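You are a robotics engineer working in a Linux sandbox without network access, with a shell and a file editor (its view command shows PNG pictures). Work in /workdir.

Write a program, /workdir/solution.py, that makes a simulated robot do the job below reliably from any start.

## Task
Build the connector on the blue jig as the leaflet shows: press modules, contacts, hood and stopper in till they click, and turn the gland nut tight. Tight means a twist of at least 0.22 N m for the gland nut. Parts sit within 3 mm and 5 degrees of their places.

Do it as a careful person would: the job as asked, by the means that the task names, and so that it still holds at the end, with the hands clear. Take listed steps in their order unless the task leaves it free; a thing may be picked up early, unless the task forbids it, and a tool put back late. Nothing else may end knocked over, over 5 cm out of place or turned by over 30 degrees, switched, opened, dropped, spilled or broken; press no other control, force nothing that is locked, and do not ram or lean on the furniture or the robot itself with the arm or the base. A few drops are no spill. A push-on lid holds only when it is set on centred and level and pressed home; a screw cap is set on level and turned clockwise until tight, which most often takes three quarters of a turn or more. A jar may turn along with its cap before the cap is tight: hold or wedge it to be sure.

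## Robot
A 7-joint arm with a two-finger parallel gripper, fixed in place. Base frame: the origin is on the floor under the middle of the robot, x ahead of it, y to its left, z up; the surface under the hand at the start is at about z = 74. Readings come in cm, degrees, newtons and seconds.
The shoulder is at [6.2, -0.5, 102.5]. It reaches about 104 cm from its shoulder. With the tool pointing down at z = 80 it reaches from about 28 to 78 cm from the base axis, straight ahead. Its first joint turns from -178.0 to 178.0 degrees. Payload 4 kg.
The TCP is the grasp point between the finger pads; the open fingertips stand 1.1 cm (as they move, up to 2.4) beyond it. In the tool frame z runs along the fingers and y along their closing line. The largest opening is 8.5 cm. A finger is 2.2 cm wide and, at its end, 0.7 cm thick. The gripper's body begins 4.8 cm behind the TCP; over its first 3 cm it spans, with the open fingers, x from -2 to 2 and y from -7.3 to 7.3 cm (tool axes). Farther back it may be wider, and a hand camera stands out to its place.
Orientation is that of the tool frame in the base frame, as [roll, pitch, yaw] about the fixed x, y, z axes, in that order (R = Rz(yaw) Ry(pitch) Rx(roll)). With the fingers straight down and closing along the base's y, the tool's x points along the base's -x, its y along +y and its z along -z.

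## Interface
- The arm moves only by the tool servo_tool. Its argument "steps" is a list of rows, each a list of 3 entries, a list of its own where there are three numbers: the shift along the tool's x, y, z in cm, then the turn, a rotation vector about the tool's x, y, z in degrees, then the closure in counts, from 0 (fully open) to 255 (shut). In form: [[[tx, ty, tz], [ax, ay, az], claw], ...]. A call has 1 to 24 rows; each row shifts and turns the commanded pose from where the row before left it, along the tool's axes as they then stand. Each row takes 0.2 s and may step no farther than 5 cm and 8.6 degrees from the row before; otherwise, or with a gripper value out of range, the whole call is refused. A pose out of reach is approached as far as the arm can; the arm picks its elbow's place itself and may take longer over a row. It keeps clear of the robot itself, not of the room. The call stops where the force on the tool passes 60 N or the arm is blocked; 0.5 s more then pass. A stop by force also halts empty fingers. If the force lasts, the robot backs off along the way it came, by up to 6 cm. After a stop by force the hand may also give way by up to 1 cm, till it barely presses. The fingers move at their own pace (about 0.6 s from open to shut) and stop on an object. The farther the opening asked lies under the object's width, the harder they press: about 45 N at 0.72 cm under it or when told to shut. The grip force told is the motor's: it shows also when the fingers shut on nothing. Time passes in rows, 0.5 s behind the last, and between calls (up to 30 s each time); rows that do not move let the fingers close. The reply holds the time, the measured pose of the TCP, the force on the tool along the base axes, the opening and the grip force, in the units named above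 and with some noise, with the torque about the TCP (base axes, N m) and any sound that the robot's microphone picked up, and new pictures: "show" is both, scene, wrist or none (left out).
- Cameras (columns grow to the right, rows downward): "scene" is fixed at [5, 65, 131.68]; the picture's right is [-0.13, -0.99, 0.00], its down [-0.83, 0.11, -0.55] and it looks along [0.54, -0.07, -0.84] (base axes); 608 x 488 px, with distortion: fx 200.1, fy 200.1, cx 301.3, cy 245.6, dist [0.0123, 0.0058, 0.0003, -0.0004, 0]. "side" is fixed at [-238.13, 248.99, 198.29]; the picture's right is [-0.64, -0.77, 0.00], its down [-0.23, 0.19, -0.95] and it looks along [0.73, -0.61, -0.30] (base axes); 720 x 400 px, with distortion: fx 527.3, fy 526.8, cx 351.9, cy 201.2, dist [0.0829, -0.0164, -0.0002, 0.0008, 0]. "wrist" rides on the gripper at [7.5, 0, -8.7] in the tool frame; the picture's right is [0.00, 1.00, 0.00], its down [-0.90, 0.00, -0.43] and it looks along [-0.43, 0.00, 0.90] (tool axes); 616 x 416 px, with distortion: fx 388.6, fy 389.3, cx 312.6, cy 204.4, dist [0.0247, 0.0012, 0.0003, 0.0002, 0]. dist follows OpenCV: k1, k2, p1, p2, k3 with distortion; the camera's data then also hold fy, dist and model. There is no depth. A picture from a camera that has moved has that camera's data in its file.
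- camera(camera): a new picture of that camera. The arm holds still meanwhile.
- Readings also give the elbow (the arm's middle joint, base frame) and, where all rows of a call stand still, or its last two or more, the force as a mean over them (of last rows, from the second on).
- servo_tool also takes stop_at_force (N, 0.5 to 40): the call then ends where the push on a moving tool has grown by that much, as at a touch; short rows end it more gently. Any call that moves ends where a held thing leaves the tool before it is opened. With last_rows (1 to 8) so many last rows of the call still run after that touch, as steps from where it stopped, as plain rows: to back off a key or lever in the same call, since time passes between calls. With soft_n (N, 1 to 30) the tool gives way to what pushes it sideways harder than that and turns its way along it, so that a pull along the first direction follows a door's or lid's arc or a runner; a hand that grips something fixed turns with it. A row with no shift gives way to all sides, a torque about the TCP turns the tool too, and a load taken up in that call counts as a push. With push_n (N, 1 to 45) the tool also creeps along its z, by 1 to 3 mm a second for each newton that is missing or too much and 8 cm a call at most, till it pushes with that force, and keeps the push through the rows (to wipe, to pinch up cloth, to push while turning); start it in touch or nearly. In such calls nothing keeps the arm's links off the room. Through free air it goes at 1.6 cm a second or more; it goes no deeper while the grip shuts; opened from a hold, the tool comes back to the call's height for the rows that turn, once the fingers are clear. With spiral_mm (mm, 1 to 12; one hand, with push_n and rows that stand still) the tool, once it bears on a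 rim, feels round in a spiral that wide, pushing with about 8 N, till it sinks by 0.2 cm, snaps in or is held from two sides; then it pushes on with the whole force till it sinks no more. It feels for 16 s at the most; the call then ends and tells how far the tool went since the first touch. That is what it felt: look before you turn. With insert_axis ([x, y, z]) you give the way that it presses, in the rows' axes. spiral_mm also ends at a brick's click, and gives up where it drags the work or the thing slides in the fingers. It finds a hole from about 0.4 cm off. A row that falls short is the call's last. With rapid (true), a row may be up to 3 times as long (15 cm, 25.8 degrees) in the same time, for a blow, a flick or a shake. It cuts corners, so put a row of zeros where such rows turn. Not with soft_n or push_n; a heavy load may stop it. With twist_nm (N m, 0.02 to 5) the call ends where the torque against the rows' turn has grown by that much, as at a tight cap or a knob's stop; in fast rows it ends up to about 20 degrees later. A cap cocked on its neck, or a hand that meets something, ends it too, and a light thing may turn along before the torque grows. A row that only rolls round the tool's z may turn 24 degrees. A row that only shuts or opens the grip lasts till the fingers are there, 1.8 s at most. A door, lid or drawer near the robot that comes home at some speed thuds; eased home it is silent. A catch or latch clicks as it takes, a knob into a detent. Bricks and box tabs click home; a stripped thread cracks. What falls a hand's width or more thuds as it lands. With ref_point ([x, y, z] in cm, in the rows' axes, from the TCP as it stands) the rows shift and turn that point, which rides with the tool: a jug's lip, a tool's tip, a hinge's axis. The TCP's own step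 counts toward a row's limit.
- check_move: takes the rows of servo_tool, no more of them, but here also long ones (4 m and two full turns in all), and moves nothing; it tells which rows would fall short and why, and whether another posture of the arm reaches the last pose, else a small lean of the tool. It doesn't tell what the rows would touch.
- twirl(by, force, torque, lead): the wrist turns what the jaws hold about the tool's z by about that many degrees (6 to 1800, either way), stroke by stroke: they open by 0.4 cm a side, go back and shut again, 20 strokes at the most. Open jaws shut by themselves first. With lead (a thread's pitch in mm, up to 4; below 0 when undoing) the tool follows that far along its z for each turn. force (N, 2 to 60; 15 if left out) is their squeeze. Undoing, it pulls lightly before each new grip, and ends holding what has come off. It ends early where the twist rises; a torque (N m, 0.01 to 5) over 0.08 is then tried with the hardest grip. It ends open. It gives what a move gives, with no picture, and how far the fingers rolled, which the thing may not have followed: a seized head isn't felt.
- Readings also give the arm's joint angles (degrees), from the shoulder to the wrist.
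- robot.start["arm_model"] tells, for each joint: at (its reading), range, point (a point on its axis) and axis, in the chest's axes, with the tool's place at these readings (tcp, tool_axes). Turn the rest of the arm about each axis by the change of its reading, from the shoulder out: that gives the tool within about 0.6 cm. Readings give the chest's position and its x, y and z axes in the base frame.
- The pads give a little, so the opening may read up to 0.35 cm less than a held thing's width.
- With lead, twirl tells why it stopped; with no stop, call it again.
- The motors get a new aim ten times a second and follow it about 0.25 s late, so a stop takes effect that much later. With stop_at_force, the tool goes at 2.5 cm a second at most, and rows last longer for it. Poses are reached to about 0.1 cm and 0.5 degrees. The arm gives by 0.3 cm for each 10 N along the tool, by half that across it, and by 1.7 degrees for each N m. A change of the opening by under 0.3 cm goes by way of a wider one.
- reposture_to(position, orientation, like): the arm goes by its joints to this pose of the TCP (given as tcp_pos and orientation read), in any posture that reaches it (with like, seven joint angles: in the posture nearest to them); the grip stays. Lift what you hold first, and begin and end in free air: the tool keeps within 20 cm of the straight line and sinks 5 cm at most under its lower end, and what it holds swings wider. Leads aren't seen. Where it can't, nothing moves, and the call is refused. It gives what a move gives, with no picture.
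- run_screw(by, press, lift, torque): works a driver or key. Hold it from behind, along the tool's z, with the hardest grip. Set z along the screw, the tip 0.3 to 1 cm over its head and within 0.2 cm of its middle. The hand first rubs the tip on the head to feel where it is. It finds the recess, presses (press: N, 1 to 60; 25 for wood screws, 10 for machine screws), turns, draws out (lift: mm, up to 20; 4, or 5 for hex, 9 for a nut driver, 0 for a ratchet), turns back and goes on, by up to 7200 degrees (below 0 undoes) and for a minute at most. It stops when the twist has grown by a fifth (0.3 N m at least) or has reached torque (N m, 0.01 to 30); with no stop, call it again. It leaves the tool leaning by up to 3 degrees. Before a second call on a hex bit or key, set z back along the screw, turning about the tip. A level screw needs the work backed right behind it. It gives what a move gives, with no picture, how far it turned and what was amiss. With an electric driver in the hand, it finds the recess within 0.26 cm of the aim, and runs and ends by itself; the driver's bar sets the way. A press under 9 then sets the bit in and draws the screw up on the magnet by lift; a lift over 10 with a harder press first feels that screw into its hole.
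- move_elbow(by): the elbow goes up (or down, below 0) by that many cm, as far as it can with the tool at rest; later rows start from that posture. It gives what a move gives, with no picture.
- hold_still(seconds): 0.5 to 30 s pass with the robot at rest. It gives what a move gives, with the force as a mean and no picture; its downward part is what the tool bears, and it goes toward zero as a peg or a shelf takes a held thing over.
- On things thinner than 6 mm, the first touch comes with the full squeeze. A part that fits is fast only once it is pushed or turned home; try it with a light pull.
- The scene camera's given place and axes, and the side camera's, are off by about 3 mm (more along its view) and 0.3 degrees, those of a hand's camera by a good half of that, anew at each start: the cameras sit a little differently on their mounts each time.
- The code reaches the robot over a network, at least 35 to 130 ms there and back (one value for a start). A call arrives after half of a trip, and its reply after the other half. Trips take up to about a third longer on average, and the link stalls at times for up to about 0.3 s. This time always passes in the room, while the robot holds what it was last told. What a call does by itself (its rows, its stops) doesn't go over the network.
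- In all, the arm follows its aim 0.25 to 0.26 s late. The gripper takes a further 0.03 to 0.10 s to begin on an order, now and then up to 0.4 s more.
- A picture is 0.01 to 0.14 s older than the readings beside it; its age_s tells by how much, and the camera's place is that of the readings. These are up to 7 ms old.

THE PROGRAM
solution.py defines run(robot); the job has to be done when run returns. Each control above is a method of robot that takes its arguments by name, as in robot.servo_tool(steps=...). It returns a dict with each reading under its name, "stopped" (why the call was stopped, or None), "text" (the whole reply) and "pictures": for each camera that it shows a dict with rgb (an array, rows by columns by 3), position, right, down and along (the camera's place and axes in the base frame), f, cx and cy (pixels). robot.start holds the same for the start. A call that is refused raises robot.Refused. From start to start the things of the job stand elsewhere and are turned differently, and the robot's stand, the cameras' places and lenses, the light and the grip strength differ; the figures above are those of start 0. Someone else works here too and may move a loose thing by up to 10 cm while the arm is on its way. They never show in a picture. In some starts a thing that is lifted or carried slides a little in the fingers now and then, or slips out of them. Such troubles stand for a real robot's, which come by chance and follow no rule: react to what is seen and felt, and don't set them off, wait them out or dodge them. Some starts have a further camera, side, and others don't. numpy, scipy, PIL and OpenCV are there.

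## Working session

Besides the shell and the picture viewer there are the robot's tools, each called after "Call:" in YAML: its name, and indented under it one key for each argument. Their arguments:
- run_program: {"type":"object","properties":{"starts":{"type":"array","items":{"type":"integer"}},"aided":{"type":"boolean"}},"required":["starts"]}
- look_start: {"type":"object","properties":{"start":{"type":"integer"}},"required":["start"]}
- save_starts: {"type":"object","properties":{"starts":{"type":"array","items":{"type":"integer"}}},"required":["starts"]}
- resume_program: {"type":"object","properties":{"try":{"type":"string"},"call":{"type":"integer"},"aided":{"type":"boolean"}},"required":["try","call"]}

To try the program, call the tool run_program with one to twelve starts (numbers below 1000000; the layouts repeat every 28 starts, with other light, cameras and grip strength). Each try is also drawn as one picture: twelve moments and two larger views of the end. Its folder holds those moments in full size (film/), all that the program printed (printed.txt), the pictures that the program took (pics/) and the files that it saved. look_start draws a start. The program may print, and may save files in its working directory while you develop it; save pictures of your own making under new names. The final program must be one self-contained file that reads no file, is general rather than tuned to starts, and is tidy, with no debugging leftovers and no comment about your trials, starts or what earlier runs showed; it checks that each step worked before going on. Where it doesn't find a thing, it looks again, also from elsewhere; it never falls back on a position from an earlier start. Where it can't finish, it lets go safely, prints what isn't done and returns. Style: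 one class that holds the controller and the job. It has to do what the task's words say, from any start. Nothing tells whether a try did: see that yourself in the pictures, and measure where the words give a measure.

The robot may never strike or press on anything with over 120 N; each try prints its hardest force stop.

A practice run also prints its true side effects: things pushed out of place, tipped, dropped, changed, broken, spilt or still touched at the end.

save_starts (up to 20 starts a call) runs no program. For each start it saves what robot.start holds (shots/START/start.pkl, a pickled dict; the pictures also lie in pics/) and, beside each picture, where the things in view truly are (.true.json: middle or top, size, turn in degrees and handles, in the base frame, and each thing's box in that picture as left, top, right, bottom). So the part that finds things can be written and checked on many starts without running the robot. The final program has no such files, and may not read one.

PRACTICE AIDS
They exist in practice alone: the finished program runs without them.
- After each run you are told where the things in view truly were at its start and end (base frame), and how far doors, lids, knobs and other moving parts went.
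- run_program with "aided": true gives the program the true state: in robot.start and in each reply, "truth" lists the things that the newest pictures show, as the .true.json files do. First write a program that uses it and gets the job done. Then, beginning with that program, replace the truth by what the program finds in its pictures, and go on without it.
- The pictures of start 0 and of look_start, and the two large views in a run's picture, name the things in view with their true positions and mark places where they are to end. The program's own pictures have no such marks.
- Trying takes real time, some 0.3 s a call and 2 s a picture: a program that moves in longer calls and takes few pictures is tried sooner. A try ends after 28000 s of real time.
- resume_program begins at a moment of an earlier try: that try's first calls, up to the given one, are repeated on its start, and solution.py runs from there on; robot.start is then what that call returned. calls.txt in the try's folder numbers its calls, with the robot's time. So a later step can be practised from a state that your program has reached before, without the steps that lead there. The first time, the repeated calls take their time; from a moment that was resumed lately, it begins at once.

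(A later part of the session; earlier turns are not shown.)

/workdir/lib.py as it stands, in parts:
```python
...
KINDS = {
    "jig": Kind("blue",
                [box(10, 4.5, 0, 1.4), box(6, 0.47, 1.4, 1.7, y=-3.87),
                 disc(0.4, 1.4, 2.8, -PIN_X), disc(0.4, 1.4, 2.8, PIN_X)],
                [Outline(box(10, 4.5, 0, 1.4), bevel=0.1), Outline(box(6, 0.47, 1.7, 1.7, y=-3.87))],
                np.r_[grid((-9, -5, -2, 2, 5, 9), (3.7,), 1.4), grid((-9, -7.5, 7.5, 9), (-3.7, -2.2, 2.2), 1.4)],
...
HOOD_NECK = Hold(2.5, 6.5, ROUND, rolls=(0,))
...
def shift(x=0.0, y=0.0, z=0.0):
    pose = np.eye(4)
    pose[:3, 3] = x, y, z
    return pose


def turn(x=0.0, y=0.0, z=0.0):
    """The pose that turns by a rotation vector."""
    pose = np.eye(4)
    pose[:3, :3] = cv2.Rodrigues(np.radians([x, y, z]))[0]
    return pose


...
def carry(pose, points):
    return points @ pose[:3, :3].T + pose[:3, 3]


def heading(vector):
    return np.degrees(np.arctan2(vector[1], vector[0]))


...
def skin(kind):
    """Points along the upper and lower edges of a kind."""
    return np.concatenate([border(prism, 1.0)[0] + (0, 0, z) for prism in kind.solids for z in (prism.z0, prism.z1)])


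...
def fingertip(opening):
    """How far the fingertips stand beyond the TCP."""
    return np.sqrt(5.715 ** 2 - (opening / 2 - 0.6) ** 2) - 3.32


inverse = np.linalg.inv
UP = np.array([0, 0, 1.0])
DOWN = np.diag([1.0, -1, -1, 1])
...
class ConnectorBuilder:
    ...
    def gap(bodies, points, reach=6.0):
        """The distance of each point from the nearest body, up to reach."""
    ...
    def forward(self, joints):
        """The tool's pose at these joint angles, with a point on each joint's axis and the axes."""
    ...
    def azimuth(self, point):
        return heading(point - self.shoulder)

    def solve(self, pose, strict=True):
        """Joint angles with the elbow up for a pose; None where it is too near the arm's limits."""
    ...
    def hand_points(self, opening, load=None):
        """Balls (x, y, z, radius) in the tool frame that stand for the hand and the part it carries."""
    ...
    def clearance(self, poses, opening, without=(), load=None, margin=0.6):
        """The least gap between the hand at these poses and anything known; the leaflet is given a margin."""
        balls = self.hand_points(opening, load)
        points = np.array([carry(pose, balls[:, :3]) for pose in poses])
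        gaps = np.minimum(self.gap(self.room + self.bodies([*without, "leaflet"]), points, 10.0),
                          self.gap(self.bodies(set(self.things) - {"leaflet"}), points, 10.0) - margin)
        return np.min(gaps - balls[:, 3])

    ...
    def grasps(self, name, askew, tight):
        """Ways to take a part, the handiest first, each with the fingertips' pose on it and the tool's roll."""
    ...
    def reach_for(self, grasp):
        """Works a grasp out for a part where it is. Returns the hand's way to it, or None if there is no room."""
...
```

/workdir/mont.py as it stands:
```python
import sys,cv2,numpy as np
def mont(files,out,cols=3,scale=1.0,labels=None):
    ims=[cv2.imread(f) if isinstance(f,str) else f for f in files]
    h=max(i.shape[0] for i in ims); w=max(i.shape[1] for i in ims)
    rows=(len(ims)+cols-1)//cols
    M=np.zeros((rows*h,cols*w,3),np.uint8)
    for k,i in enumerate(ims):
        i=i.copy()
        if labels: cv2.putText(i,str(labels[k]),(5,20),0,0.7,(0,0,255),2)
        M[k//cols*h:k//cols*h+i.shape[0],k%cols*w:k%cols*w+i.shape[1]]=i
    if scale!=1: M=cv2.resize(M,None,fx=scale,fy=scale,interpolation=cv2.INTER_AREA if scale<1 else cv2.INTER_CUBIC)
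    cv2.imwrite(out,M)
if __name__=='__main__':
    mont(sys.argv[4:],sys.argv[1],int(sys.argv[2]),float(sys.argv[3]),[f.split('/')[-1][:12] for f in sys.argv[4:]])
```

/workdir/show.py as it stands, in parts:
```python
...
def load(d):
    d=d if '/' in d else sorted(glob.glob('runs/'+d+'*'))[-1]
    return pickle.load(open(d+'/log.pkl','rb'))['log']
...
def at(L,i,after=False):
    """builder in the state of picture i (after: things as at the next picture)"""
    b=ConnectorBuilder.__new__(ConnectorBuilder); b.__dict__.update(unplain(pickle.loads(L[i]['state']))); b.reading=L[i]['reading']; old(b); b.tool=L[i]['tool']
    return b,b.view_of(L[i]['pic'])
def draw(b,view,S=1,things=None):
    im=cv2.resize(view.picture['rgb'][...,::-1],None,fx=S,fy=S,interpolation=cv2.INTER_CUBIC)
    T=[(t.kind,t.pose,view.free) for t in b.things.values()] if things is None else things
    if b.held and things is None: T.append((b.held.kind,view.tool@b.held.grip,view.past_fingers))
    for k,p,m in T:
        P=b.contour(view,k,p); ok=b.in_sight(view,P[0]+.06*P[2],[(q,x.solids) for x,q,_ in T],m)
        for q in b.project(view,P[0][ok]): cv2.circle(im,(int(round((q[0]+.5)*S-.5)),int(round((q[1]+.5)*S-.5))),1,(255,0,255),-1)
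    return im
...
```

Call:
run_program:
  starts: [61,62,66,69,71,74,75,77,80,81,82,83]
  aided: true

```text
start 61: the program ran to its end; ended at 639 s after 298 calls; force stops 0; side effects: none; picture: runs/035_start61/film.png
truly, at the start (base frame, cm): connector jig middle [33.1, 40.3, 75.4], turned -44.0 degrees; connector housing middle [70.3, 20.3, 78.1], turned -32.0 degrees; housing gasket middle [65.7, 13.0, 76.5], turned -32.0 degrees; rubber grommet middle [9.6, 71.4, 78.0], turned -41.0 degrees; orange module middle [20.9, 68.4, 79.0], turned -41.0 degrees; power contact middle [2.8, 63.6, 76.7], turned -41.0 degrees; power contact middle [6.2, 67.5, 76.7], turned -41.0 degrees; white module middle [13.0, 75.3, 79.0], turned -41.0 degrees; power contact middle [6.7, 60.2, 76.7], turned -41.0 degrees; power contact middle [10.1, 64.1, 76.7], turned -41.0 degrees; blue module middle [19.1, 62.2, 79.0], turned 51.0 degrees; power contact middle [10.6, 56.7, 76.7], turned -41.0 degrees; power contact middle [14.0, 60.6, 76.7], turned -41.0 degrees; green module middle [17.0, 71.9, 79.0], turned -41.0 degrees; power contact middle [14.5, 53.3, 76.7], turned -41.0 degrees; power contact middle [17.9, 57.2, 76.7], turned -41.0 degrees
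truly, at the end (base frame, cm): connector jig middle [33.1, 40.3, 75.4], turned -44.0 degrees; connector housing middle [33.1, 40.3, 77.3], turned -44.0 degrees; housing gasket middle [33.1, 40.4, 78.1], turned 136.0 degrees; orange module middle [29.7, 43.6, 78.3], turned -44.0 degrees; power contact middle [37.1, 37.7, 80.6], turned -90.0 degrees; power contact middle [35.8, 36.4, 80.6], turned -90.0 degrees; white module middle [32.0, 41.4, 78.3], turned -44.0 degrees; power contact middle [34.9, 39.9, 80.6], turned -90.0 degrees; power contact middle [33.6, 38.6, 80.6], turned -89.0 degrees; blue module middle [34.2, 39.2, 78.3], turned 136.0 degrees; power contact middle [32.6, 42.1, 80.6], turned -74.0 degrees; power contact middle [29.1, 43.0, 80.6], turned -77.0 degrees; green module middle [36.5, 37.0, 78.3], turned -45.0 degrees; power contact middle [30.4, 44.3, 80.6], turned -75.0 degrees; power contact middle [31.3, 40.8, 80.6], turned -74.0 degrees; connector hood middle [83.8, 31.0, 78.5], turned -51.0 degrees
Trouble: no way to hold the hood
Trouble: no way to hold the hood
Trouble: no way to hold the hood
Trouble: no way to hold the hood
Trouble: no way to hold the hood
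Trouble: no way to hold the hood
Giving up: the hood could not be fitted. Not fitted: hood, grommet, nut, stopper

start 62: the program ran to its end; ended at 1090 s after 525 calls; force stops 0; side effects: none; picture: runs/035_start62/film.png
truly, at the start (base frame, cm): connector jig middle [37.3, 32.6, 75.4], turned -140.0 degrees; connector housing middle [49.9, 15.7, 75.9], turned 73.0 degrees; housing gasket middle [69.3, 3.7, 76.5], turned -38.0 degrees; orange module middle [27.6, 56.8, 79.0], turned -47.0 degrees; white module middle [20.5, 64.4, 79.0], turned -47.0 degrees; blue module middle [31.1, 53.0, 79.0], turned -47.0 degrees; green module middle [24.0, 60.6, 79.0], turned -47.0 degrees; connector hood middle [90.2, 14.9, 78.6], turned -97.0 degrees; gland nut middle [22.0, 55.1, 78.0], turned -47.0 degrees; connector leaflet middle [57.9, 43.7, 87.3], turned -45.0 degrees; connector shell rest middle [74.6, 10.5, 75.1], turned -38.0 degrees
truly, at the end (base frame, cm): connector jig middle [37.3, 32.6, 75.4], turned -140.0 degrees; connector housing middle [37.3, 32.6, 77.3], turned -139.0 degrees; housing gasket middle [37.3, 32.7, 78.1], turned 41.0 degrees; orange module middle [40.9, 35.7, 78.3], turned -139.0 degrees; white module middle [38.5, 33.7, 78.3], turned -140.0 degrees; blue module middle [36.1, 31.6, 78.3], turned -139.0 degrees; green module middle [33.7, 29.6, 78.3], turned -140.0 degrees; connector hood middle [37.3, 32.6, 82.5], turned 41.0 degrees; gland nut middle [37.3, 32.6, 86.8], turned -95.0 degrees; gland stopper middle [37.3, 32.6, 87.9], turned -140.0 degrees; connector leaflet middle [57.9, 43.7, 87.3], turned -45.0 degrees; connector parts block middle [20.0, 53.3, 75.6], turned -47.0 degrees;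 connector shell rest middle [74.5, 10.5, 75.1], turned -38.0 degrees
The first module does not click: turning the housing round.
The connector is built.

start 66: the program ran to its end; ended at 933 s after 450 calls; force stops 0; side effects: none; picture: runs/035_start66/film.png
truly, at the start (base frame, cm): connector jig middle [37.2, -3.8, 75.4], turned 120.0 degrees; connector housing middle [46.5, -30.2, 78.1], turned -101.0 degrees; housing gasket middle [38.1, -28.6, 76.5], turned -101.0 degrees; rubber grommet middle [47.4, 47.3, 78.0], turned -101.0 degrees; orange module middle [50.5, 36.1, 79.0], turned -101.0 degrees; white module middle [52.5, 46.3, 79.0], turned -101.0 degrees; blue module middle [49.4, 31.0, 79.0], turned -101.0 degrees; green module middle [51.5, 41.2, 79.0], turned -101.0 degrees; connector hood middle [62.6, -36.7, 78.7], turned 118.0 degrees; gland nut middle [45.9, 39.7, 78.0], turned -101.0 degrees; gland stopper middle [43.0, 10.5, 75.3], turned 28.0 degrees; connector shell rest middle [46.5, -30.2, 75.1], turned -101.0 degrees; connector leaflet middle [61.9, 5.0, 87.3], turned -90.0 degrees
truly, at the end (base frame, cm): connector jig middle [37.2, -3.8, 75.4], turned 120.0 degrees; connector housing middle [37.2, -3.8, 77.3], turned 120.0 degrees; housing gasket middle [37.3, -3.8, 78.1], turned -60.0 degrees; connector hood middle [37.2, -3.8, 82.5], turned -60.0 degrees; gland nut middle [37.2, -3.8, 86.8], turned -159.0 degrees; gland stopper middle [37.2, -3.8, 87.9], turned 11.0 degrees; connector leaflet middle [61.9, 5.0, 87.3], turned -90.0 degrees; connector shell rest middle [46.5, -30.2, 75.1], turned -101.0 degrees
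Trouble: the fingers touched something beside the hood
The connector is built.

start 69: the program ran to its end; ended at 1135 s after 548 calls; force stops 0; side effects: none; picture: runs/035_start69/film.png
truly, at the start (base frame, cm): connector jig middle [29.4, 36.2, 75.4], turned 151.0 degrees; connector housing middle [46.8, 23.6, 75.9], turned 98.0 degrees; housing gasket middle [60.2, 1.1, 76.5], turned -48.0 degrees; rubber grommet middle [13.2, 67.7, 78.0], turned -35.0 degrees; orange module middle [24.7, 66.0, 79.0], turned -35.0 degrees; power contact middle [7.2, 59.1, 76.7], turned -35.0 degrees; power contact middle [10.2, 63.4, 76.7], turned -35.0 degrees; white module middle [16.1, 72.0, 79.0], turned -35.0 degrees; power contact middle [11.5, 56.2, 76.7], turned -35.0 degrees; power contact middle [14.5, 60.4, 76.7], turned -35.0 degrees; blue module middle [28.9, 63.1, 79.0], turned -35.0 degrees; power contact middle [15.8, 53.2, 76.7], turned -35.0 degrees; power contact middle [18.8, 57.5, 76.7], turned -35.0 degrees; green module middle [20.4, 69.0, 79.0], turned -35.0 degrees; power contact middle [20.1, 50.2, 76.7], turned -35.0 degrees; power contact middle [23.0, 54.5, 76.7], turned -35.0 degrees
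truly, at the end (base frame, cm): connector jig middle [29.4, 36.2, 75.4], turned 151.0 degrees; connector housing middle [29.4, 36.2, 77.3], turned 151.0 degrees; housing gasket middle [29.4, 36.3, 78.1], turned -29.0 degrees; connector hood middle [29.4, 36.2, 82.5], turned -29.0 degrees; gland nut middle [29.4, 36.2, 86.8], turned 12.0 degrees; gland stopper middle [29.4, 36.2, 87.9], turned -35.0 degrees; connector leaflet middle [53.6, 45.7, 87.3], turned -45.0 degrees; connector parts block middle [18.0, 61.0, 75.6], turned -34.0 degrees
The first module does not click: turning the housing round.
The connector is built.

start 71: the program ran to its end; ended at 1171 s after 503 calls; force stops 0; side effects: none; picture: runs/035_start71/film.png
truly, at the start (base frame, cm): connector jig middle [28.5, 34.4, 75.4], turned -60.0 degrees; connector housing middle [61.0, 18.6, 78.1], turned -36.0 degrees; housing gasket middle [55.9, 11.7, 76.5], turned -36.0 degrees; rubber grommet middle [5.5, 69.6, 78.0], turned -45.0 degrees; orange module middle [16.5, 65.9, 79.0], turned -45.0 degrees; power contact middle [-1.8, 62.2, 76.7], turned -45.0 degrees; power contact middle [1.8, 65.9, 76.7], turned -45.0 degrees; white module middle [9.2, 73.3, 79.0], turned -45.0 degrees; power contact middle [1.8, 58.5, 76.7], turned -45.0 degrees; power contact middle [5.5, 62.2, 76.7], turned -45.0 degrees; blue module middle [20.2, 62.2, 79.0], turned -45.0 degrees; power contact middle [5.5, 54.9, 76.7], turned -45.0 degrees; power contact middle [9.2, 58.5, 76.7], turned -45.0 degrees; green module middle [12.9, 69.6, 79.0], turned -45.0 degrees; power contact middle [9.2, 51.2, 76.7], turned -45.0 degrees; power contact middle [12.9, 54.9, 76.7], turned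 -45.0 degrees
truly, at the end (base frame, cm): connector jig middle [28.5, 34.5, 75.4], turned -60.0 degrees; connector housing middle [28.5, 34.4, 77.3], turned -60.0 degrees; housing gasket middle [28.5, 34.5, 78.1], turned 120.0 degrees; orange module middle [26.2, 38.5, 78.3], turned -60.0 degrees; white module middle [27.7, 35.8, 78.3], turned -60.0 degrees; blue module middle [29.3, 33.1, 78.3], turned -60.0 degrees; green module middle [30.9, 30.3, 78.3], turned -60.0 degrees; connector hood middle [28.5, 34.4, 82.5], turned 120.0 degrees; gland nut middle [28.5, 34.4, 86.8], turned -87.0 degrees; gland stopper middle [28.5, 34.4, 87.9], turned -76.0 degrees; connector leaflet middle [43.7, 50.8, 87.3], turned -45.0 degrees; connector shell rest middle [61.0, 18.6, 75.1], turned -36.0 degrees; connector parts block middle [9.1, 62.2, 75.6], turned -45.0 degrees
Trouble: the stopper has swung in the fingers
Trouble: the fingers did not shut on the stopper
Trouble: the fingers did not shut on the stopper
Trouble: the fingers did not shut on the stopper
Trouble: the fingers did not shut on the stopper
The connector is built.

start 74: the program ran to its end; ended at 1177 s after 542 calls; force stops 0; side effects: none; picture: runs/035_start74/film.png
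truly, at the start (base frame, cm): connector jig middle [35.3, 31.2, 75.4], turned -60.0 degrees; connector housing middle [56.8, 11.4, 76.6], turned -146.0 degrees; housing gasket middle [65.0, 0.3, 76.5], turned -47.0 degrees; rubber grommet middle [21.5, 66.6, 78.0], turned -48.0 degrees; orange module middle [32.3, 62.3, 79.0], turned -48.0 degrees; power contact middle [13.8, 59.7, 76.7], turned -48.0 degrees; power contact middle [17.7, 63.1, 76.7], turned -48.0 degrees; white module middle [25.4, 70.0, 79.0], turned -48.0 degrees; power contact middle [17.2, 55.8, 76.7], turned -48.0 degrees; power contact middle [21.1, 59.2, 76.7], turned -48.0 degrees; blue module middle [35.8, 58.4, 79.0], turned -48.0 degrees; power contact middle [20.7, 51.9, 76.7], turned -48.0 degrees; power contact middle [24.6, 55.4, 76.7], turned -48.0 degrees; green module middle [28.9, 66.2, 79.0], turned -48.0 degrees; power contact middle [24.1, 48.0, 76.7], turned -48.0 degrees; power contact middle [28.0, 51.5, 76.7], turned -48.0 degrees
truly, at the end (base frame, cm): connector jig middle [35.3, 31.2, 75.4], turned -60.0 degrees; connector housing middle [35.3, 31.2, 77.3], turned -60.0 degrees; housing gasket middle [35.3, 31.2, 78.1], turned 120.0 degrees; white module middle [34.5, 32.5, 78.3], turned -60.0 degrees; connector hood middle [35.3, 31.2, 82.5], turned 120.0 degrees; gland nut middle [35.3, 31.2, 86.8], turned -90.0 degrees; gland stopper middle [35.3, 31.2, 87.9], turned 170.0 degrees; connector leaflet middle [57.3, 42.3, 87.3], turned -45.0 degrees; connector parts block middle [24.6, 59.1, 75.6], turned -48.0 degrees
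The first module does not click: turning the housing round.
The connector is built.

start 75: the program ran to its end; ended at 838 s after 414 calls; force stops 0; side effects: none; picture: runs/035_start75/film.png
truly, at the start (base frame, cm): connector jig middle [39.3, 7.3, 75.4], turned 161.0 degrees; connector housing middle [49.4, -29.1, 78.1], turned -81.0 degrees; housing gasket middle [40.9, -30.4, 76.5], turned -81.0 degrees; rubber grommet middle [47.7, 45.8, 78.0], turned -92.0 degrees; orange module middle [52.4, 35.2, 79.0], turned -92.0 degrees; power contact middle [37.3, 46.2, 76.7], turned -92.0 degrees; power contact middle [42.5, 46.0, 76.7], turned -92.0 degrees; white module middle [52.9, 45.6, 79.0], turned -92.0 degrees; power contact middle [37.1, 41.0, 76.7], turned -92.0 degrees; power contact middle [42.3, 40.8, 76.7], turned -92.0 degrees; blue module middle [52.2, 30.0, 79.0], turned -92.0 degrees; power contact middle [36.9, 35.8, 76.7], turned -92.0 degrees; power contact middle [42.1, 35.6, 76.7], turned -92.0 degrees; green module middle [52.7, 40.4, 79.0], turned -92.0 degrees; power contact middle [36.7, 30.6, 76.7], turned -92.0 degrees; power contact middle [41.9, 30.4, 76.7], turned -92.0 degrees
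truly, at the end (base frame, cm): connector jig middle [39.3, 7.3, 75.4], turned 161.0 degrees; connector housing middle [39.3, 7.3, 77.3], turned 161.0 degrees; housing gasket middle [39.3, 7.3, 78.1], turned -19.0 degrees; orange module middle [43.8, 5.8, 78.3], turned 161.0 degrees; white module middle [40.8, 6.8, 78.3], turned 161.0 degrees; blue module middle [37.9, 7.8, 78.3], turned 161.0 degrees; green module middle [34.9, 8.9, 78.3], turned 161.0 degrees; connector hood middle [39.3, 7.3, 82.5], turned -19.0 degrees; gland nut middle [39.3, 7.3, 86.8], turned -141.0 degrees; gland stopper middle [39.3, 7.3, 87.9], turned 0.0 degrees; connector leaflet middle [61.9, 5.0, 87.3], turned -90.0 degrees; connector parts block middle [44.7, 38.1, 75.6], turned -92.0 degrees; connector shell rest middle [49.4, -29.1, 75.1], turned -81.0 degrees
The connector is built.

start 77: the program ran to its end; ended at 884 s after 419 calls; force stops 0; side effects: none; picture: runs/035_start77/film.png
truly, at the start (base frame, cm): connector jig middle [42.6, 8.6, 75.4], turned 179.0 degrees; connector housing middle [54.9, -30.2, 78.1], turned -97.0 degrees; housing gasket middle [46.4, -29.2, 76.5], turned -97.0 degrees; rubber grommet middle [53.3, 47.8, 78.0], turned -84.0 degrees; orange module middle [59.5, 38.0, 79.0], turned -84.0 degrees; power contact middle [42.9, 46.7, 76.7], turned -84.0 degrees; power contact middle [48.1, 47.2, 76.7], turned -84.0 degrees; white module middle [58.4, 48.3, 79.0], turned -84.0 degrees; power contact middle [43.5, 41.5, 76.7], turned -84.0 degrees; power contact middle [48.6, 42.1, 76.7], turned -84.0 degrees; blue module middle [56.5, 32.6, 79.0], turned -33.0 degrees; power contact middle [44.0, 36.3, 76.7],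 turned -84.0 degrees; power contact middle [49.2, 36.9, 76.7], turned -84.0 degrees; green module middle [59.0, 43.2, 79.0], turned -84.0 degrees; power contact middle [44.6, 31.2, 76.7], turned -84.0 degrees; power contact middle [49.7, 31.7, 76.7], turned -84.0 degrees
truly, at the end (base frame, cm): connector jig middle [42.6, 8.6, 75.4], turned 179.0 degrees; connector housing middle [42.7, 8.6, 77.3], turned 179.0 degrees; housing gasket middle [42.6, 8.7, 78.1], turned -1.0 degrees; white module middle [44.2, 8.6, 78.3], turned 179.0 degrees; blue module middle [41.1, 8.6, 78.3], turned 179.0 degrees; green module middle [37.9, 8.7, 78.3], turned 179.0 degrees; connector hood middle [42.7, 8.6, 82.5], turned 0.0 degrees; gland nut middle [42.7, 8.6, 86.8], turned -127.0 degrees; gland stopper middle [42.7, 8.6, 87.9], turned 4.0 degrees; connector leaflet middle [65.9, 5.1, 87.3], turned -88.0 degrees; connector parts block middle [51.5, 39.7, 75.6], turned -84.0 degrees; connector shell rest middle [54.9, -30.2, 75.1], turned -97.0 degrees
The connector is built.

start 80: the program ran to its end; ended at 914 s after 432 calls; force stops 0; side effects: none; picture: runs/035_start80/film.png
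truly, at the start (base frame, cm): connector jig middle [37.5, -6.8, 75.4], turned 57.0 degrees; connector housing middle [45.5, -37.5, 78.1], turned -90.0 degrees; housing gasket middle [36.9, -37.5, 76.5], turned -90.0 degrees; rubber grommet middle [49.7, 36.1, 78.0], turned -91.0 degrees; orange module middle [54.8, 25.7, 79.0], turned -91.0 degrees; power contact middle [39.3, 36.2, 76.7], turned -91.0 degrees; power contact middle [44.5, 36.2, 76.7], turned -91.0 degrees; white module middle [54.9, 36.1, 79.0], turned -91.0 degrees; power contact middle [39.2, 31.0, 76.7], turned -91.0 degrees; power contact middle [44.4, 31.0, 76.7], turned -91.0 degrees; blue module middle [51.2, 20.1, 79.0], turned 9.0 degrees; power contact middle [39.2, 25.8, 76.7], turned -91.0 degrees; power contact middle [44.4, 25.8, 76.7], turned -91.0 degrees; green module middle [54.8, 30.9, 79.0], turned -91.0 degrees; power contact middle [39.1, 20.6, 76.7], turned -91.0 degrees; power contact middle [44.3, 20.6, 76.7], turned -91.0 degrees
truly, at the end (base frame, cm): connector jig middle [37.5, -6.8, 75.4], turned 57.0 degrees; connector housing middle [37.5, -6.8, 77.3], turned 57.0 degrees; housing gasket middle [37.6, -6.8, 78.1], turned 57.0 degrees; orange module middle [35.0, -10.8, 78.3], turned -123.0 degrees; white module middle [36.7, -8.1, 78.3], turned -123.0 degrees; blue module middle [38.4, -5.5, 78.3], turned 57.0 degrees; green module middle [40.1, -2.8, 78.3], turned -124.0 degrees; connector hood middle [37.5, -6.8, 82.5], turned -123.0 degrees; gland nut middle [37.5, -6.8, 86.8], turned 162.0 degrees; gland stopper middle [37.5, -6.8, 87.9], turned -30.0 degrees; connector leaflet middle [61.9, -5.0, 87.3], turned -90.0 degrees; connector shell rest middle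 [45.5, -37.5, 75.1], turned -90.0 degrees; connector parts block middle [47.1, 28.2, 75.6], turned -90.0 degrees
Trouble: stopped on the way: stopped in row 12: the held thing left the tool; the commanded pose is now the measured one
The connector is built.

start 81: the program ran to its end; ended at 918 s after 413 calls; force stops 0; side effects: none; picture: runs/035_start81/film.png
truly, at the start (base frame, cm): connector jig middle [31.5, 38.5, 75.4], turned -45.0 degrees; connector housing middle [60.8, 18.5, 78.1], turned -53.0 degrees; housing gasket middle [53.9, 13.3, 76.5], turned -53.0 degrees; rubber grommet middle [8.5, 74.6, 78.0], turned -48.0 degrees; orange module middle [19.4, 70.3, 79.0], turned -48.0 degrees; power contact middle [0.8, 67.7, 76.7], turned -48.0 degrees; power contact middle [4.7, 71.1, 76.7], turned -48.0 degrees; white module middle [12.4, 78.1, 79.0], turned -48.0 degrees; power contact middle [4.3, 63.8, 76.7], turned -48.0 degrees; power contact middle [8.1, 67.3, 76.7], turned -48.0 degrees; blue module middle [22.8, 66.4, 79.0], turned -48.0 degrees; power contact middle [7.7, 59.9, 76.7], turned -48.0 degrees; green module middle [15.9, 74.2, 79.0], turned -48.0 degrees; power contact middle [11.2, 56.0, 76.7], turned -48.0 degrees; power contact middle [15.1, 59.5, 76.7], turned -48.0 degrees; connector hood middle [67.7, 23.6, 80.2], turned -53.0 degrees
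truly, at the end (base frame, cm): connector jig middle [31.5, 38.5, 75.4], turned -45.0 degrees; connector housing middle [31.5, 38.6, 77.3], turned -45.0 degrees; housing gasket middle [31.4, 38.6, 78.1], turned 135.0 degrees; orange module middle [28.1, 41.9, 78.3], turned -45.0 degrees; white module middle [30.4, 39.7, 78.3], turned -45.0 degrees; blue module middle [32.6, 37.4, 78.3], turned -45.0 degrees; green module middle [34.8, 35.2, 78.3], turned -45.0 degrees; connector hood middle [31.5, 38.6, 82.5], turned 135.0 degrees; gland nut middle [31.5, 38.6, 86.8], turned -92.0 degrees; gland stopper middle [31.5, 38.6, 87.9], turned 24.0 degrees; connector leaflet middle [43.9, 51.1, 87.3], turned -45.0 degrees; connector shell rest middle [60.7, 18.4, 75.1], turned -53.0 degrees; connector parts block middle [11.8, 67.0, 75.6], turned -48.0 degrees
The connector is built.

start 82: the program ran to its end; ended at 895 s after 426 calls; force stops 0; side effects: none; picture: runs/035_start82/film.png
truly, at the start (base frame, cm): connector jig middle [34.2, 36.2, 75.4], turned -163.0 degrees; connector housing middle [64.6, 10.6, 78.1], turned -48.0 degrees; housing gasket middle [58.3, 4.8, 76.5], turned -48.0 degrees; orange module middle [24.6, 60.2, 79.0], turned -52.0 degrees; white module middle [18.2, 68.3, 79.0], turned -52.0 degrees; blue module middle [27.8, 56.1, 79.0], turned -52.0 degrees; power contact middle [16.4, 53.7, 76.7], turned -52.0 degrees; green module middle [17.9, 61.2, 79.0], turned -69.0 degrees; power contact middle [19.6, 49.6, 76.7], turned -52.0 degrees; connector hood middle [48.4, 22.1, 78.0], turned -15.0 degrees; gland nut middle [19.9, 55.7, 78.0], turned -152.0 degrees; connector parts block middle [16.9,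 57.4, 75.6], turned -52.0 degrees; connector leaflet middle [54.4, 47.3, 87.3], turned -45.0 degrees
truly, at the end (base frame, cm): connector jig middle [34.2, 36.2, 75.4], turned -164.0 degrees; connector housing middle [34.2, 36.2, 77.3], turned -164.0 degrees; housing gasket middle [34.2, 36.3, 78.1], turned 16.0 degrees; orange module middle [38.7, 37.6, 78.3], turned -164.0 degrees; white module middle [35.7, 36.7, 78.3], turned -163.0 degrees; blue module middle [32.7, 35.8, 78.3], turned -163.0 degrees; green module middle [29.7, 34.9, 78.3], turned -164.0 degrees; connector hood middle [34.2, 36.2, 82.5], turned 16.0 degrees; gland nut middle [34.2, 36.2, 86.8], turned 166.0 degrees; gland stopper middle [34.2, 36.2, 87.9], turned 166.0 degrees; connector leaflet middle [54.4, 47.3, 87.3], turned -45.0 degrees; connector parts block middle [17.0, 57.3, 75.6], turned -52.0 degrees; connector shell rest middle [64.6, 10.6, 75.1], turned -48.0 degrees
truly, parts that move: door turns from 0 (shut) to 100 (open) degrees: 0 at the start, 0 to 0 on the way, 0 at the end
The connector is built.

start 83: the program ran to its end; ended at 846 s after 419 calls; force stops 0; side effects: none; picture: runs/035_start83/film.png
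truly, at the start (base frame, cm): connector jig middle [40.5, 37.3, 75.4], turned 141.0 degrees; connector housing middle [74.2, 12.7, 78.1], turned -44.0 degrees; housing gasket middle [68.2, 6.6, 76.5], turned -44.0 degrees; rubber grommet middle [21.4, 66.2, 78.0], turned -41.0 degrees; orange module middle [32.7, 63.3, 79.0], turned -41.0 degrees; power contact middle [14.6, 58.3, 76.7], turned -41.0 degrees; power contact middle [18.0, 62.3, 76.7], turned -41.0 degrees; white module middle [24.8, 70.1, 79.0], turned -41.0 degrees; power contact middle [18.6, 54.9, 76.7], turned -41.0 degrees; power contact middle [22.0, 58.9, 76.7], turned -41.0 degrees; blue module middle [36.6, 59.9, 79.0], turned -41.0 degrees; power contact middle [22.5, 51.5, 76.7], turned -41.0 degrees; power contact middle [25.9, 55.5, 76.7], turned -41.0 degrees; green module middle [28.8, 66.7, 79.0], turned -41.0 degrees; power contact middle [26.4, 48.1, 76.7], turned -41.0 degrees; power contact middle [29.8, 52.1, 76.7], turned -41.0 degrees
truly, at the end (base frame, cm): connector jig middle [40.6, 37.3, 75.4], turned 141.0 degrees; connector housing middle [40.6, 37.3, 77.3], turned 141.0 degrees; housing gasket middle [40.6, 37.3, 78.1], turned -39.0 degrees; orange module middle [44.2, 34.3, 78.3], turned 141.0 degrees; white module middle [41.8, 36.3, 78.3], turned 141.0 degrees; blue module middle [39.3, 38.3, 78.3], turned 141.0 degrees; green module middle [36.9, 40.3, 78.3], turned -39.0 degrees; connector hood middle [40.6, 37.3, 82.5], turned 141.0 degrees; gland nut middle [40.6, 37.3, 86.8], turned -80.0 degrees; gland stopper middle [40.6, 37.3, 87.9], turned 13.0 degrees; connector leaflet middle [61.4, 47.3, 87.3], turned -45.0 degrees; connector parts block middle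 [25.7, 59.1, 75.6], turned -41.0 degrees; connector shell rest middle [74.2, 12.7, 75.1], turned -44.0 degrees
The connector is built.
```

```bash
cd /workdir && export OMP_NUM_THREADS=1 OPENBLAS_NUM_THREADS=1; python chk.py 035 | cut -c1-130; grep -h 'plan hood' runs/03[45]_*/trace.txt | cut -c1-75 | sort | uniq -c; grep -v ' pic ' runs/035_start66/trace.txt | sed -n '/CK hood/,/CK grommet/p' | cut -c1-170 | head -32; cat > t43.py <<'E'
from show import *
L=load('runs/035_start61'); i=[k for k,l in enumerate(L) if 'hood' in l['tag']]
b,v=at(L,i[3]); P=b.things['hood'].pose; az=b.azimuth(P[:3,3])
print('az',az,'r',np.linalg.norm((P[:3,3]-b.shoulder)[:2]),'axis',(turn(z=-az)@P)[:3,2].round(2),'long',(turn(z=-az)@P)[:3,0].round(2))
_, pts, _ = b.forward(b.arm["at"]); stretch=np.linalg.norm(pts[3]-pts[1])+np.linalg.norm(pts[5]-pts[3]); wl=np.linalg.norm(pts[5]-carry(b.chest,np.array(b.arm['tcp']))); print(stretch,wl)
R=[]
for askew in (False,True):
  for g in b.grasps('hood',askew,False):
    w=g.hold.width; goal=P@g.tips@turn(x=g.roll)@DOWN@shift(z=-fingertip(w))
    span=np.linalg.norm(carry(goal,-UP*wl)-pts[1])
    if span<stretch:
        R.append((askew,g.hold[:2],g.yaw,g.lean,g.roll,round(g.slant),round(stretch-span,1),b.solve(goal) is not None,round(b.clearance([goal],g.opening,['hood']),2),bool(b.reach_for(g))))
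for r in R[:40]: print(r)
mont([draw(*at(L,k),1.2) for k in (i[0],i[1])],'tmp/a.png',2,1,['',''])
E
python t43.py
```

```text
035_start61 contacts seen 0 z 0 0 exy 1.54 0.90 tilt 0 snaps 12 twists [] spirals 0 troubles 6
035_start62 contacts seen 2 z 80.6 80.6 exy 0.06 0.04 tilt 0.0 snaps 14 twists ['-0.06S', '-0.2S'] spirals 2 troubles 0
035_start66 contacts seen 8 z 80.6 80.6 exy 0.17 0.05 tilt 0.0 snaps 14 twists ['-0.04S', '-0.05S'] spirals 1 troubles 1
035_start69 contacts seen 8 z 80.6 80.6 exy 0.12 0.08 tilt 0.0 snaps 14 twists ['-0.16S', '-0.14S'] spirals 3 troubles 0
035_start71 contacts seen 8 z 80.6 80.6 exy 0.15 0.07 tilt 0.0 snaps 14 twists ['-0.16S', '-0.24S'] spirals 1 troubles 5
035_start74 contacts seen 8 z 80.6 80.6 exy 0.17 0.04 tilt 1.0 snaps 14 twists ['-0.18S', '-0.22S'] spirals 3 troubles 0
035_start75 contacts seen 8 z 80.6 80.6 exy 0.13 0.07 tilt 0.0 snaps 14 twists ['-0.15S', '-0.13S'] spirals 2 troubles 0
035_start77 contacts seen 8 z 80.6 80.6 exy 0.08 0.08 tilt 0.0 snaps 14 twists ['-0.03S', '-0.16S'] spirals 2 troubles 0
035_start80 contacts seen 8 z 80.6 80.6 exy 0.12 0.10 tilt 0.0 snaps 14 twists ['-0.07S', '-0.06S'] spirals 0 troubles 1
035_start81 contacts seen 8 z 80.6 80.6 exy 0.17 0.05 tilt 0.0 snaps 14 twists ['-0.07S', '-0.19S'] spirals 0 troubles 0
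035_start82 contacts seen 8 z 80.6 80.6 exy 0.12 0.09 tilt 0.0 snaps 14 twists ['-0.07S', '-0.08S'] spirals 1 troubles 0
035_start83 contacts seen 8 z 80.6 80.6 exy 0.18 0.06 tilt 0.0 snaps 14 twists ['-0.13S', '-0.09S'] spirals 1 troubles 0
      1  plan hood (2.5, 6.5) yaw 255 lean -24 roll 0 tight 0 slant 10 cost 7.93 cp
      1  plan hood (2.5, 6.5) yaw 255 lean -31 roll 0 tight 0 slant 22 cost 9.17 cp
      1  plan hood (2.5, 6.5) yaw 315 lean -31 roll 0 tight 0 slant 24 cost 8.63 cp
      1  plan hood (2.5, 6.5) yaw 60 lean 24 roll 0 tight 0 slant 24 cost 7.14 cpu 
      1  plan hood (2.5, 6.5) yaw 90 lean 45 roll 0 tight 0 slant 31 cost 10.14 cpu
      1  plan hood (5.3, 3.0) yaw 0 lean 0 roll 0 tight 0 slant 0 cost 0.39 cpu 0
      1  plan hood (5.3, 3.0) yaw 0 lean 0 roll 0 tight 0 slant 0 cost 0.41 cpu 0
      1  plan hood (5.3, 3.0) yaw 0 lean 0 roll 0 tight 0 slant 0 cost 0.43 cpu 0
      1  plan hood (5.3, 3.0) yaw 0 lean 0 roll 0 tight 0 slant 0 cost 0.47 cpu 0
      1  plan hood (5.3, 3.0) yaw 0 lean 0 roll 0 tight 0 slant 0 cost 0.51 cpu 0
      1  plan hood (5.3, 3.0) yaw 0 lean 0 roll 0 tight 0 slant 0 cost 0.64 cpu 0
      1  plan hood (5.3, 3.0) yaw 0 lean 0 roll 0 tight 0 slant 0 cost 0.70 cpu 0
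      1  plan hood (5.3, 3.0) yaw 0 lean 0 roll 0 tight 0 slant 0 cost 0.72 cpu 0
      1  plan hood (5.3, 3.0) yaw 0 lean 0 roll 0 tight 0 slant 0 cost 0.76 cpu 0
      1  plan hood (5.3, 3.0) yaw 0 lean 0 roll 0 tight 0 slant 6 cost 1.33 cpu 0
      1  plan hood (5.3, 3.0) yaw 0 lean 24 roll 0 tight 0 slant 24 cost 3.52 cpu 0
      1  plan hood (5.3, 3.0) yaw 0 lean 8 roll 0 tight 0 slant 8 cost 1.25 cpu 0
      1  plan hood (5.3, 3.0) yaw 0 lean 8 roll 0 tight 0 slant 8 cost 1.31 cpu 0
      1  plan hood (5.3, 3.0) yaw 0 lean 8 roll 0 tight 0 slant 8 cost 1.37 cpu 0
      1  plan hood (5.3, 3.0) yaw 0 lean 8 roll 0 tight 0 slant 8 cost 1.42 cpu 0
      1  plan hood (5.3, 3.0) yaw 0 lean 8 roll 0 tight 0 slant 8 cost 1.65 cpu 0
      1  plan hood (5.3, 3.0) yaw 180 lean 0 roll 0 tight 0 slant 6 cost 1.30 cpu 0
      1  plan hood (5.3, 3.0) yaw 180 lean 0 roll 0 tight 0 slant 6 cost 1.84 cpu 0
      1  plan hood (5.3, 4.2) yaw 180 lean 0 roll 0 tight 0 slant 0 cost 3.03 cpu 0
== CK hood call 299 t=594.1 cpu=78
  #300 servo 23  p[58.49, -29.95, 95.22] f[0.3, -0.5, 0.1] tq0.04 w8.51 j3 70.7 j7 -41.2   
  #301 move_ 0 {'by': 8.406287232532776} p[58.51, -29.91, 95.24] f[-0.4, -0.8, -0.1] tq-0.01 w8.51 j3 30.0 j7 -86.8   
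  #303 servo 20  p[61.48, -38.29, 97.58] f[0.0, 1.1, 0.0] tq-0.02 w8.51 j3 -14.9 j7 32.1   
 find hood True 0.93 [ 62.61 -36.72  78.58] err [ 0.01 -0.02 -0.12] yaw -0.5 tilt 6.5/6
 plan hood (5.3, 3.0) yaw 0 lean 0 roll 0 tight 0 slant 6 cost 1.33 cpu 0
  #305 servo 11  p[60.97, -35.61, 89.4] f[-0.4, -0.4, -0.1] tq0.0 w6.72 j3 2.4 j7 -29.8   
 track hood True m0.89 s0.91 [-0.05  0.1   0.08  0.49  0.04  0.18] [ 62.57 -36.65  78.65] err [-0.03  0.05 -0.05] yaw -0.3 tilt 6.6/6
  #307 servo 9 {'stop_at_force': 8} p[62.75, -36.61, 85.77] f[0.3, 0.1, -0.1] tq-0.04 w6.72 j3 2.5 j7 -29.7   
  #308 servo 18 {'stop_at_force': 6} p[62.81, -36.61, 84.13] f[-0.8, 0.7, 0.4] tq-0.01 w6.72 j3 2.3 j7 -29.5 stopped in row 8: TOUCH  
 TROUBLE the fingers touched something beside the hood
  #309 servo 6  p[62.79, -36.52, 89.13] f[0.0, 0.4, 0.5] tq-0.02 w6.72 j3 2.7 j7 -29.5   
== CK hood call 309 t=620.7 cpu=82
  #310 servo 14  p[58.55, -29.96, 95.62] f[-0.2, 0.4, -0.4] tq-0.04 w8.51 j3 27.1 j7 -88.8   
  #312 servo 19  p[61.28, -38.09, 97.29] f[-0.2, 0.2, 0.0] tq-0.01 w8.51 j3 -17.3 j7 31.2   
 find hood True 0.88 [ 65.53 -36.47  78.03] err [-0.07  0.03  0.03] yaw -0.1 tilt 0.0/0
 plan hood (5.3, 4.2) yaw 180 lean 0 roll 0 tight 0 slant 0 cost 3.03 cpu 0
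  #314 servo 18  p[65.59, -36.23, 88.53] f[0.9, -0.5, 0.3] tq0.03 w6.72 j3 -26.2 j7 133.9   
 track hood True m0.86 s1.00 [ 0.06  0.04  0.    0.    0.   -0.27] [ 65.59 -36.43  78.03] err [-0.01  0.07  0.03] yaw -0.4 tilt 0.0/0
  #316 servo 8 {'stop_at_force': 8} p[65.54, -36.47, 84.67] f[0.2, 0.5, 0.7] tq0.0 w6.72 j3 -28.9 j7 132.6   
  #317 servo 13 {'stop_at_force': 6} p[65.55, -36.57, 80.4] f[0.6, 0.5, 0.0] tq-0.02 w6.72 j3 -28.4 j7 131.7   
  #318 servo 1  p[65.56, -36.56, 80.42] f[-0.6, -1.6, 1.1] tq-0.04 w6.72 j3 -28.4 j7 131.7   
  #319 servo 1  p[65.59, -36.44, 80.32] f[-0.5, 0.2, 0.1] tq0.02 w6.72 j3 -28.4 j7 131.6   
  #320 servo 1  p[65.58, -36.44, 80.41] f[-0.4, 0.2, 0.7] tq-0.02 w5.29 j3 -28.3 j7 131.5   
  #321 servo 3  p[65.58, -36.29, 83.98] f[-0.1, 0.8, -4.1] tq-0.02 w5.29 j3 -28.4 j7 132.3   
  #322 servo 24  p[39.35, -8.93, 101.7] f[0.6, 0.8, -3.3] tq0.0 w5.29 j3 -14.9 j7 5.7   
  #323 servo 13  p[37.33, -4.17, 91.75] f[0.2, 0.2, -3.1] tq-0.01 w5.29 j3 -17.2 j7 -57.5   
 hold m0.91 s0.80 [-0.01  0.03  0.09  0.    0.31  0.  ] moved [0.01 0.03 0.09] 0.3 [37.3  -4.18 89.37] err [-0.    0.02 -0.03] yaw 0.2 tilt 0.2/0
  #325 servo 6  p[27.75, -9.06, 97.42] f[-0.4, -0.8, -2.7] tq-0.01 w5.29 j3 -10.0 j7 -35.8   
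 track jig True m0.18 s0.43 [-0.23 -0.01  0.    0.    0.   -2.89] [37.2  -3.88 75.41] err [-0.   -0.08  0.01] yaw 0.4 tilt 0.0/0
  #327 servo 6  p[37.0, -3.85, 91.66] f[0.0, 0.8, -2.6] tq-0.01 w5.29 j3 -20.2 j7 -59.1   
 hold m0.89 s0.79 [-0.01  0.03  0.09  0.    0.32  0.  ] moved [0.01 0.03 0.09] 0.3 [36.97 -3.87 89.28] err [-0.03 -0.07 -0.02] yaw 0.2 tilt 0.4/0
az 21.613438773985507 r 83.10095554277068 axis [0.18 0.07 0.98] long [ 0.21 -0.98  0.03]
73.52150381075612 30.950006462035113
(False, (2.5, 6.5), 75, 31, 0, 21, 0.2, False, -5.49, False)
(False, (2.5, 6.5), 255, -31, 0, 21, 0.2, False, -1.88, False)
(False, (2.5, 6.5), 75, 38, 0, 28, 4.0, True, -4.0, False)
(False, (2.5, 6.5), 90, 38, 0, 27, 3.6, True, -3.8, False)
(False, (2.5, 6.5), 60, 38, 0, 30, 2.7, True, -4.21, False)
(False, (2.5, 6.5), 105, 38, 0, 27, 1.6, True, -3.71, False)
(False, (2.5, 6.5), 285, -38, 0, 27, 1.6, True, -0.35, False)
(False, (2.5, 6.5), 240, -38, 0, 30, 2.7, True, -1.87, False)
(False, (2.5, 6.5), 270, -38, 0, 27, 3.6, False, -0.68, False)
(False, (2.5, 6.5), 255, -38, 0, 28, 4.0, False, -1.21, False)
(False, (2.5, 6.5), 90, 45, 0, 34, 7.2, True, -2.13, False)
(False, (2.5, 6.5), 105, 45, 0, 34, 4.7, True, -2.0, False)
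(False, (2.5, 6.5), 75, 45, 0, 35, 7.6, True, -2.47, False)
(False, (2.5, 6.5), 120, 45, 0, 35, 0.7, False, -2.26, False)
(False, (2.5, 6.5), 60, 45, 0, 37, 6.0, True, -2.93, False)
(False, (2.5, 6.5), 45, 45, 0, 39, 2.6, True, -3.49, False)
(False, (2.5, 6.5), 285, -45, 0, 34, 4.7, True, -0.33, False)
(False, (2.5, 6.5), 300, -45, 0, 35, 0.7, False, -0.91, False)
(False, (2.5, 6.5), 270, -45, 0, 34, 7.2, True, -0.66, False)
(False, (2.5, 6.5), 255, -45, 0, 35, 7.6, False, -1.19, False)
(False, (2.5, 6.5), 240, -45, 0, 37, 6.0, True, -1.61, False)
(False, (2.5, 6.5), 225, -45, 0, 39, 2.6, True, -2.75, False)
(True, (2.5, 6.5), 75, 36, 0, 26, 2.9, True, -4.43, False)
(True, (2.5, 6.5), 90, 36, 0, 25, 2.6, True, -4.27, False)
(True, (2.5, 6.5), 60, 36, 0, 28, 1.7, True, -4.58, False)
(True, (2.5, 6.5), 105, 36, 0, 25, 0.7, False, -4.19, False)
(True, (2.5, 6.5), 285, -36, 0, 25, 0.7, False, -0.36, False)
(True, (2.5, 6.5), 240, -36, 0, 28, 1.7, True, -1.99, False)
(True, (2.5, 6.5), 270, -36, 0, 25, 2.6, False, -0.68, False)
(True, (2.5, 6.5), 255, -36, 0, 26, 2.9, False, -1.21, False)
(True, (2.5, 6.5), 90, 45, 0, 34, 7.2, True, -2.13, False)
(True, (2.5, 6.5), 105, 45, 0, 34, 4.7, True, -2.0, False)
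(True, (2.5, 6.5), 75, 45, 0, 35, 7.6, True, -2.47, False)
(True, (2.5, 6.5), 120, 45, 0, 35, 0.7, False, -2.26, False)
(True, (2.5, 6.5), 60, 45, 0, 37, 6.0, True, -2.93, False)
(True, (2.5, 6.5), 45, 45, 0, 39, 2.6, True, -3.49, False)
(True, (2.5, 6.5), 285, -45, 0, 34, 4.7, True, -0.33, False)
(True, (2.5, 6.5), 300, -45, 0, 35, 0.7, False, -0.91, False)
(True, (2.5, 6.5), 270, -45, 0, 34, 7.2, True, -0.66, False)
(True, (2.5, 6.5), 255, -45, 0, 35, 7.6, False, -1.19, False)
```

View /workdir/tmp/a.png

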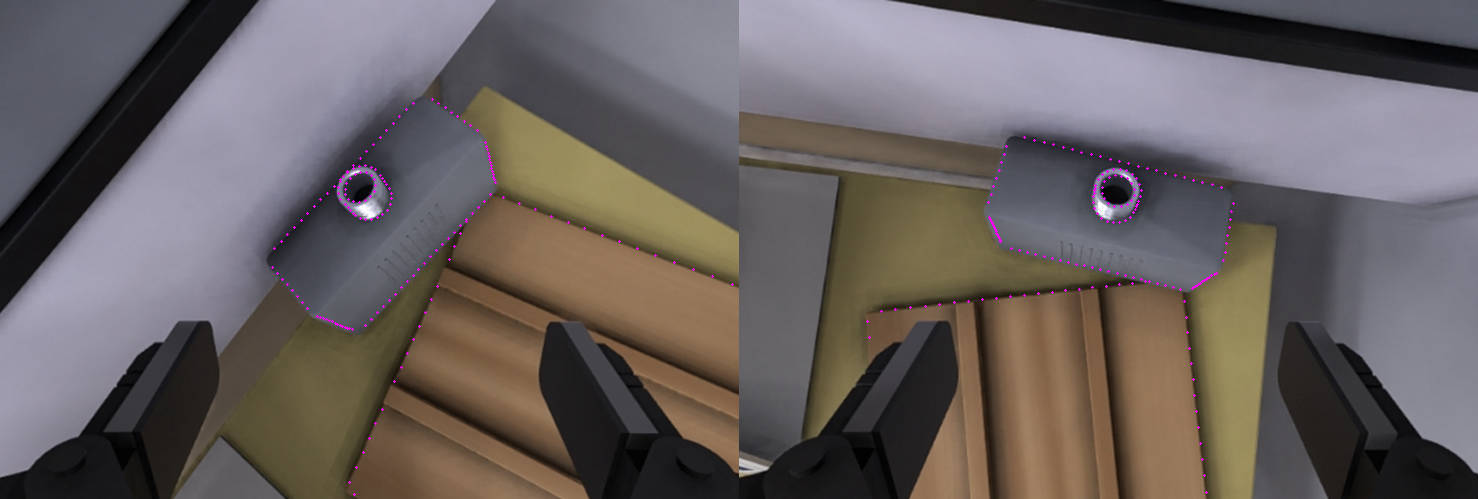

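```bash
cd /workdir && export OMP_NUM_THREADS=1 OPENBLAS_NUM_THREADS=1; cat > t44.py <<'E'
from show import *
for d in ('runs/035_start61','runs/033_start5','runs/032_start33'):
  L=load(d); i=[k for k,l in enumerate(L) if 'hood' in l['tag']]
  b,v=at(L,i[2]); P=b.things['hood'].pose; az=b.azimuth(P[:3,3])
  print(d,'table',b.table[:3,3].round(1),heading(b.table[:3,0]).round(1),b.table_size.round(1),'hood in table',(inverse(b.table)@P)[:3].round(2).tolist(),'hood-wall gap',b.gap([(b.table,b.room[0][1][1:])],carry(P,skin(KINDS['hood']))).min().round(2))
  if '035' not in d: continue
  for g in b.grasps('hood',True,True):
    w=g.hold.width; goal=P@g.tips@turn(x=g.roll)@DOWN@shift(z=-fingertip(w))
    if b.solve(goal) is None or g.hold is not HOOD_NECK: continue
    balls=b.hand_points(g.opening); pts=carry(goal,balls[:,:3]); G={n:b.gap(x,pts,10)-balls[:,3] for n,x in [('room',b.room)]+[(n,[(t.pose,t.kind.solids)]) for n,t in b.things.items() if n!='hood']}
    n=min(G,key=lambda n:G[n].min()); k=G[n].argmin()
    if G[n][k]>-1.3: print(g.yaw,g.lean,round(g.slant),n,G[n][k].round(2),balls[k].round(1),bool(b.reach_for(g)),b.solve(goal).round()[[5,6]])
E
python t44.py
```

```text
runs/035_start61 table [42.5 42.2 74. ] 45.0 [ 44.9 100.1] hood in table [[-0.2, 0.96, 0.2, 20.59], [-0.98, -0.2, -0.01, -37.05], [0.03, -0.19, 0.98, 0.34]] hood-wall gap -2.56
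285 -45 34 room -0.35 [-0.8 -2.1  2.1  0.2] False [  47. -133.]
270 -45 34 room -0.63 [-0.8  2.1  2.1  0.2] False [  34. -157.]
90 54 43 room -0.59 [ 0.8 -2.1  2.1  0.2] False [17. 44.]
105 54 43 room -0.31 [0.8 2.1 2.1 0.2] False [34. 68.]
120 54 44 room -0.8 [0.8 2.1 2.1 0.2] False [57. 73.]
285 -54 43 room -0.31 [-0.8 -2.1  2.1  0.2] False [  34. -112.]
270 -54 43 room -0.59 [-0.8  2.1  2.1  0.2] False [  17. -136.]
300 -54 44 room -0.8 [-0.8 -2.1  2.1  0.2] False [  57. -107.]
105 63 52 room -0.24 [0.8 2.1 2.1 0.2] False [30. 99.]
120 63 53 room -0.74 [0.8 2.1 2.1 0.2] False [51. 90.]
285 -63 52 room -0.24 [-0.8 -2.1  2.1  0.2] False [ 30. -81.]
300 -63 53 room -0.74 [-0.8 -2.1  2.1  0.2] False [ 51. -90.]
runs/033_start5 table [42.  42.5 74. ] 45.3 [45.2 99.9] hood in table [[-0.12, 0.97, 0.22, 20.31], [-0.99, -0.12, -0.01, -37.69], [0.02, -0.22, 0.97, 0.56]] hood-wall gap -1.9
runs/032_start33 table [42.9 42.4 74. ] 45.0 [ 44.9 100.4] hood in table [[-0.11, 0.97, 0.23, 19.94], [-0.99, -0.11, -0.0, -36.93], [0.02, -0.23, 0.97, 0.62]] hood-wall gap -1.62
```

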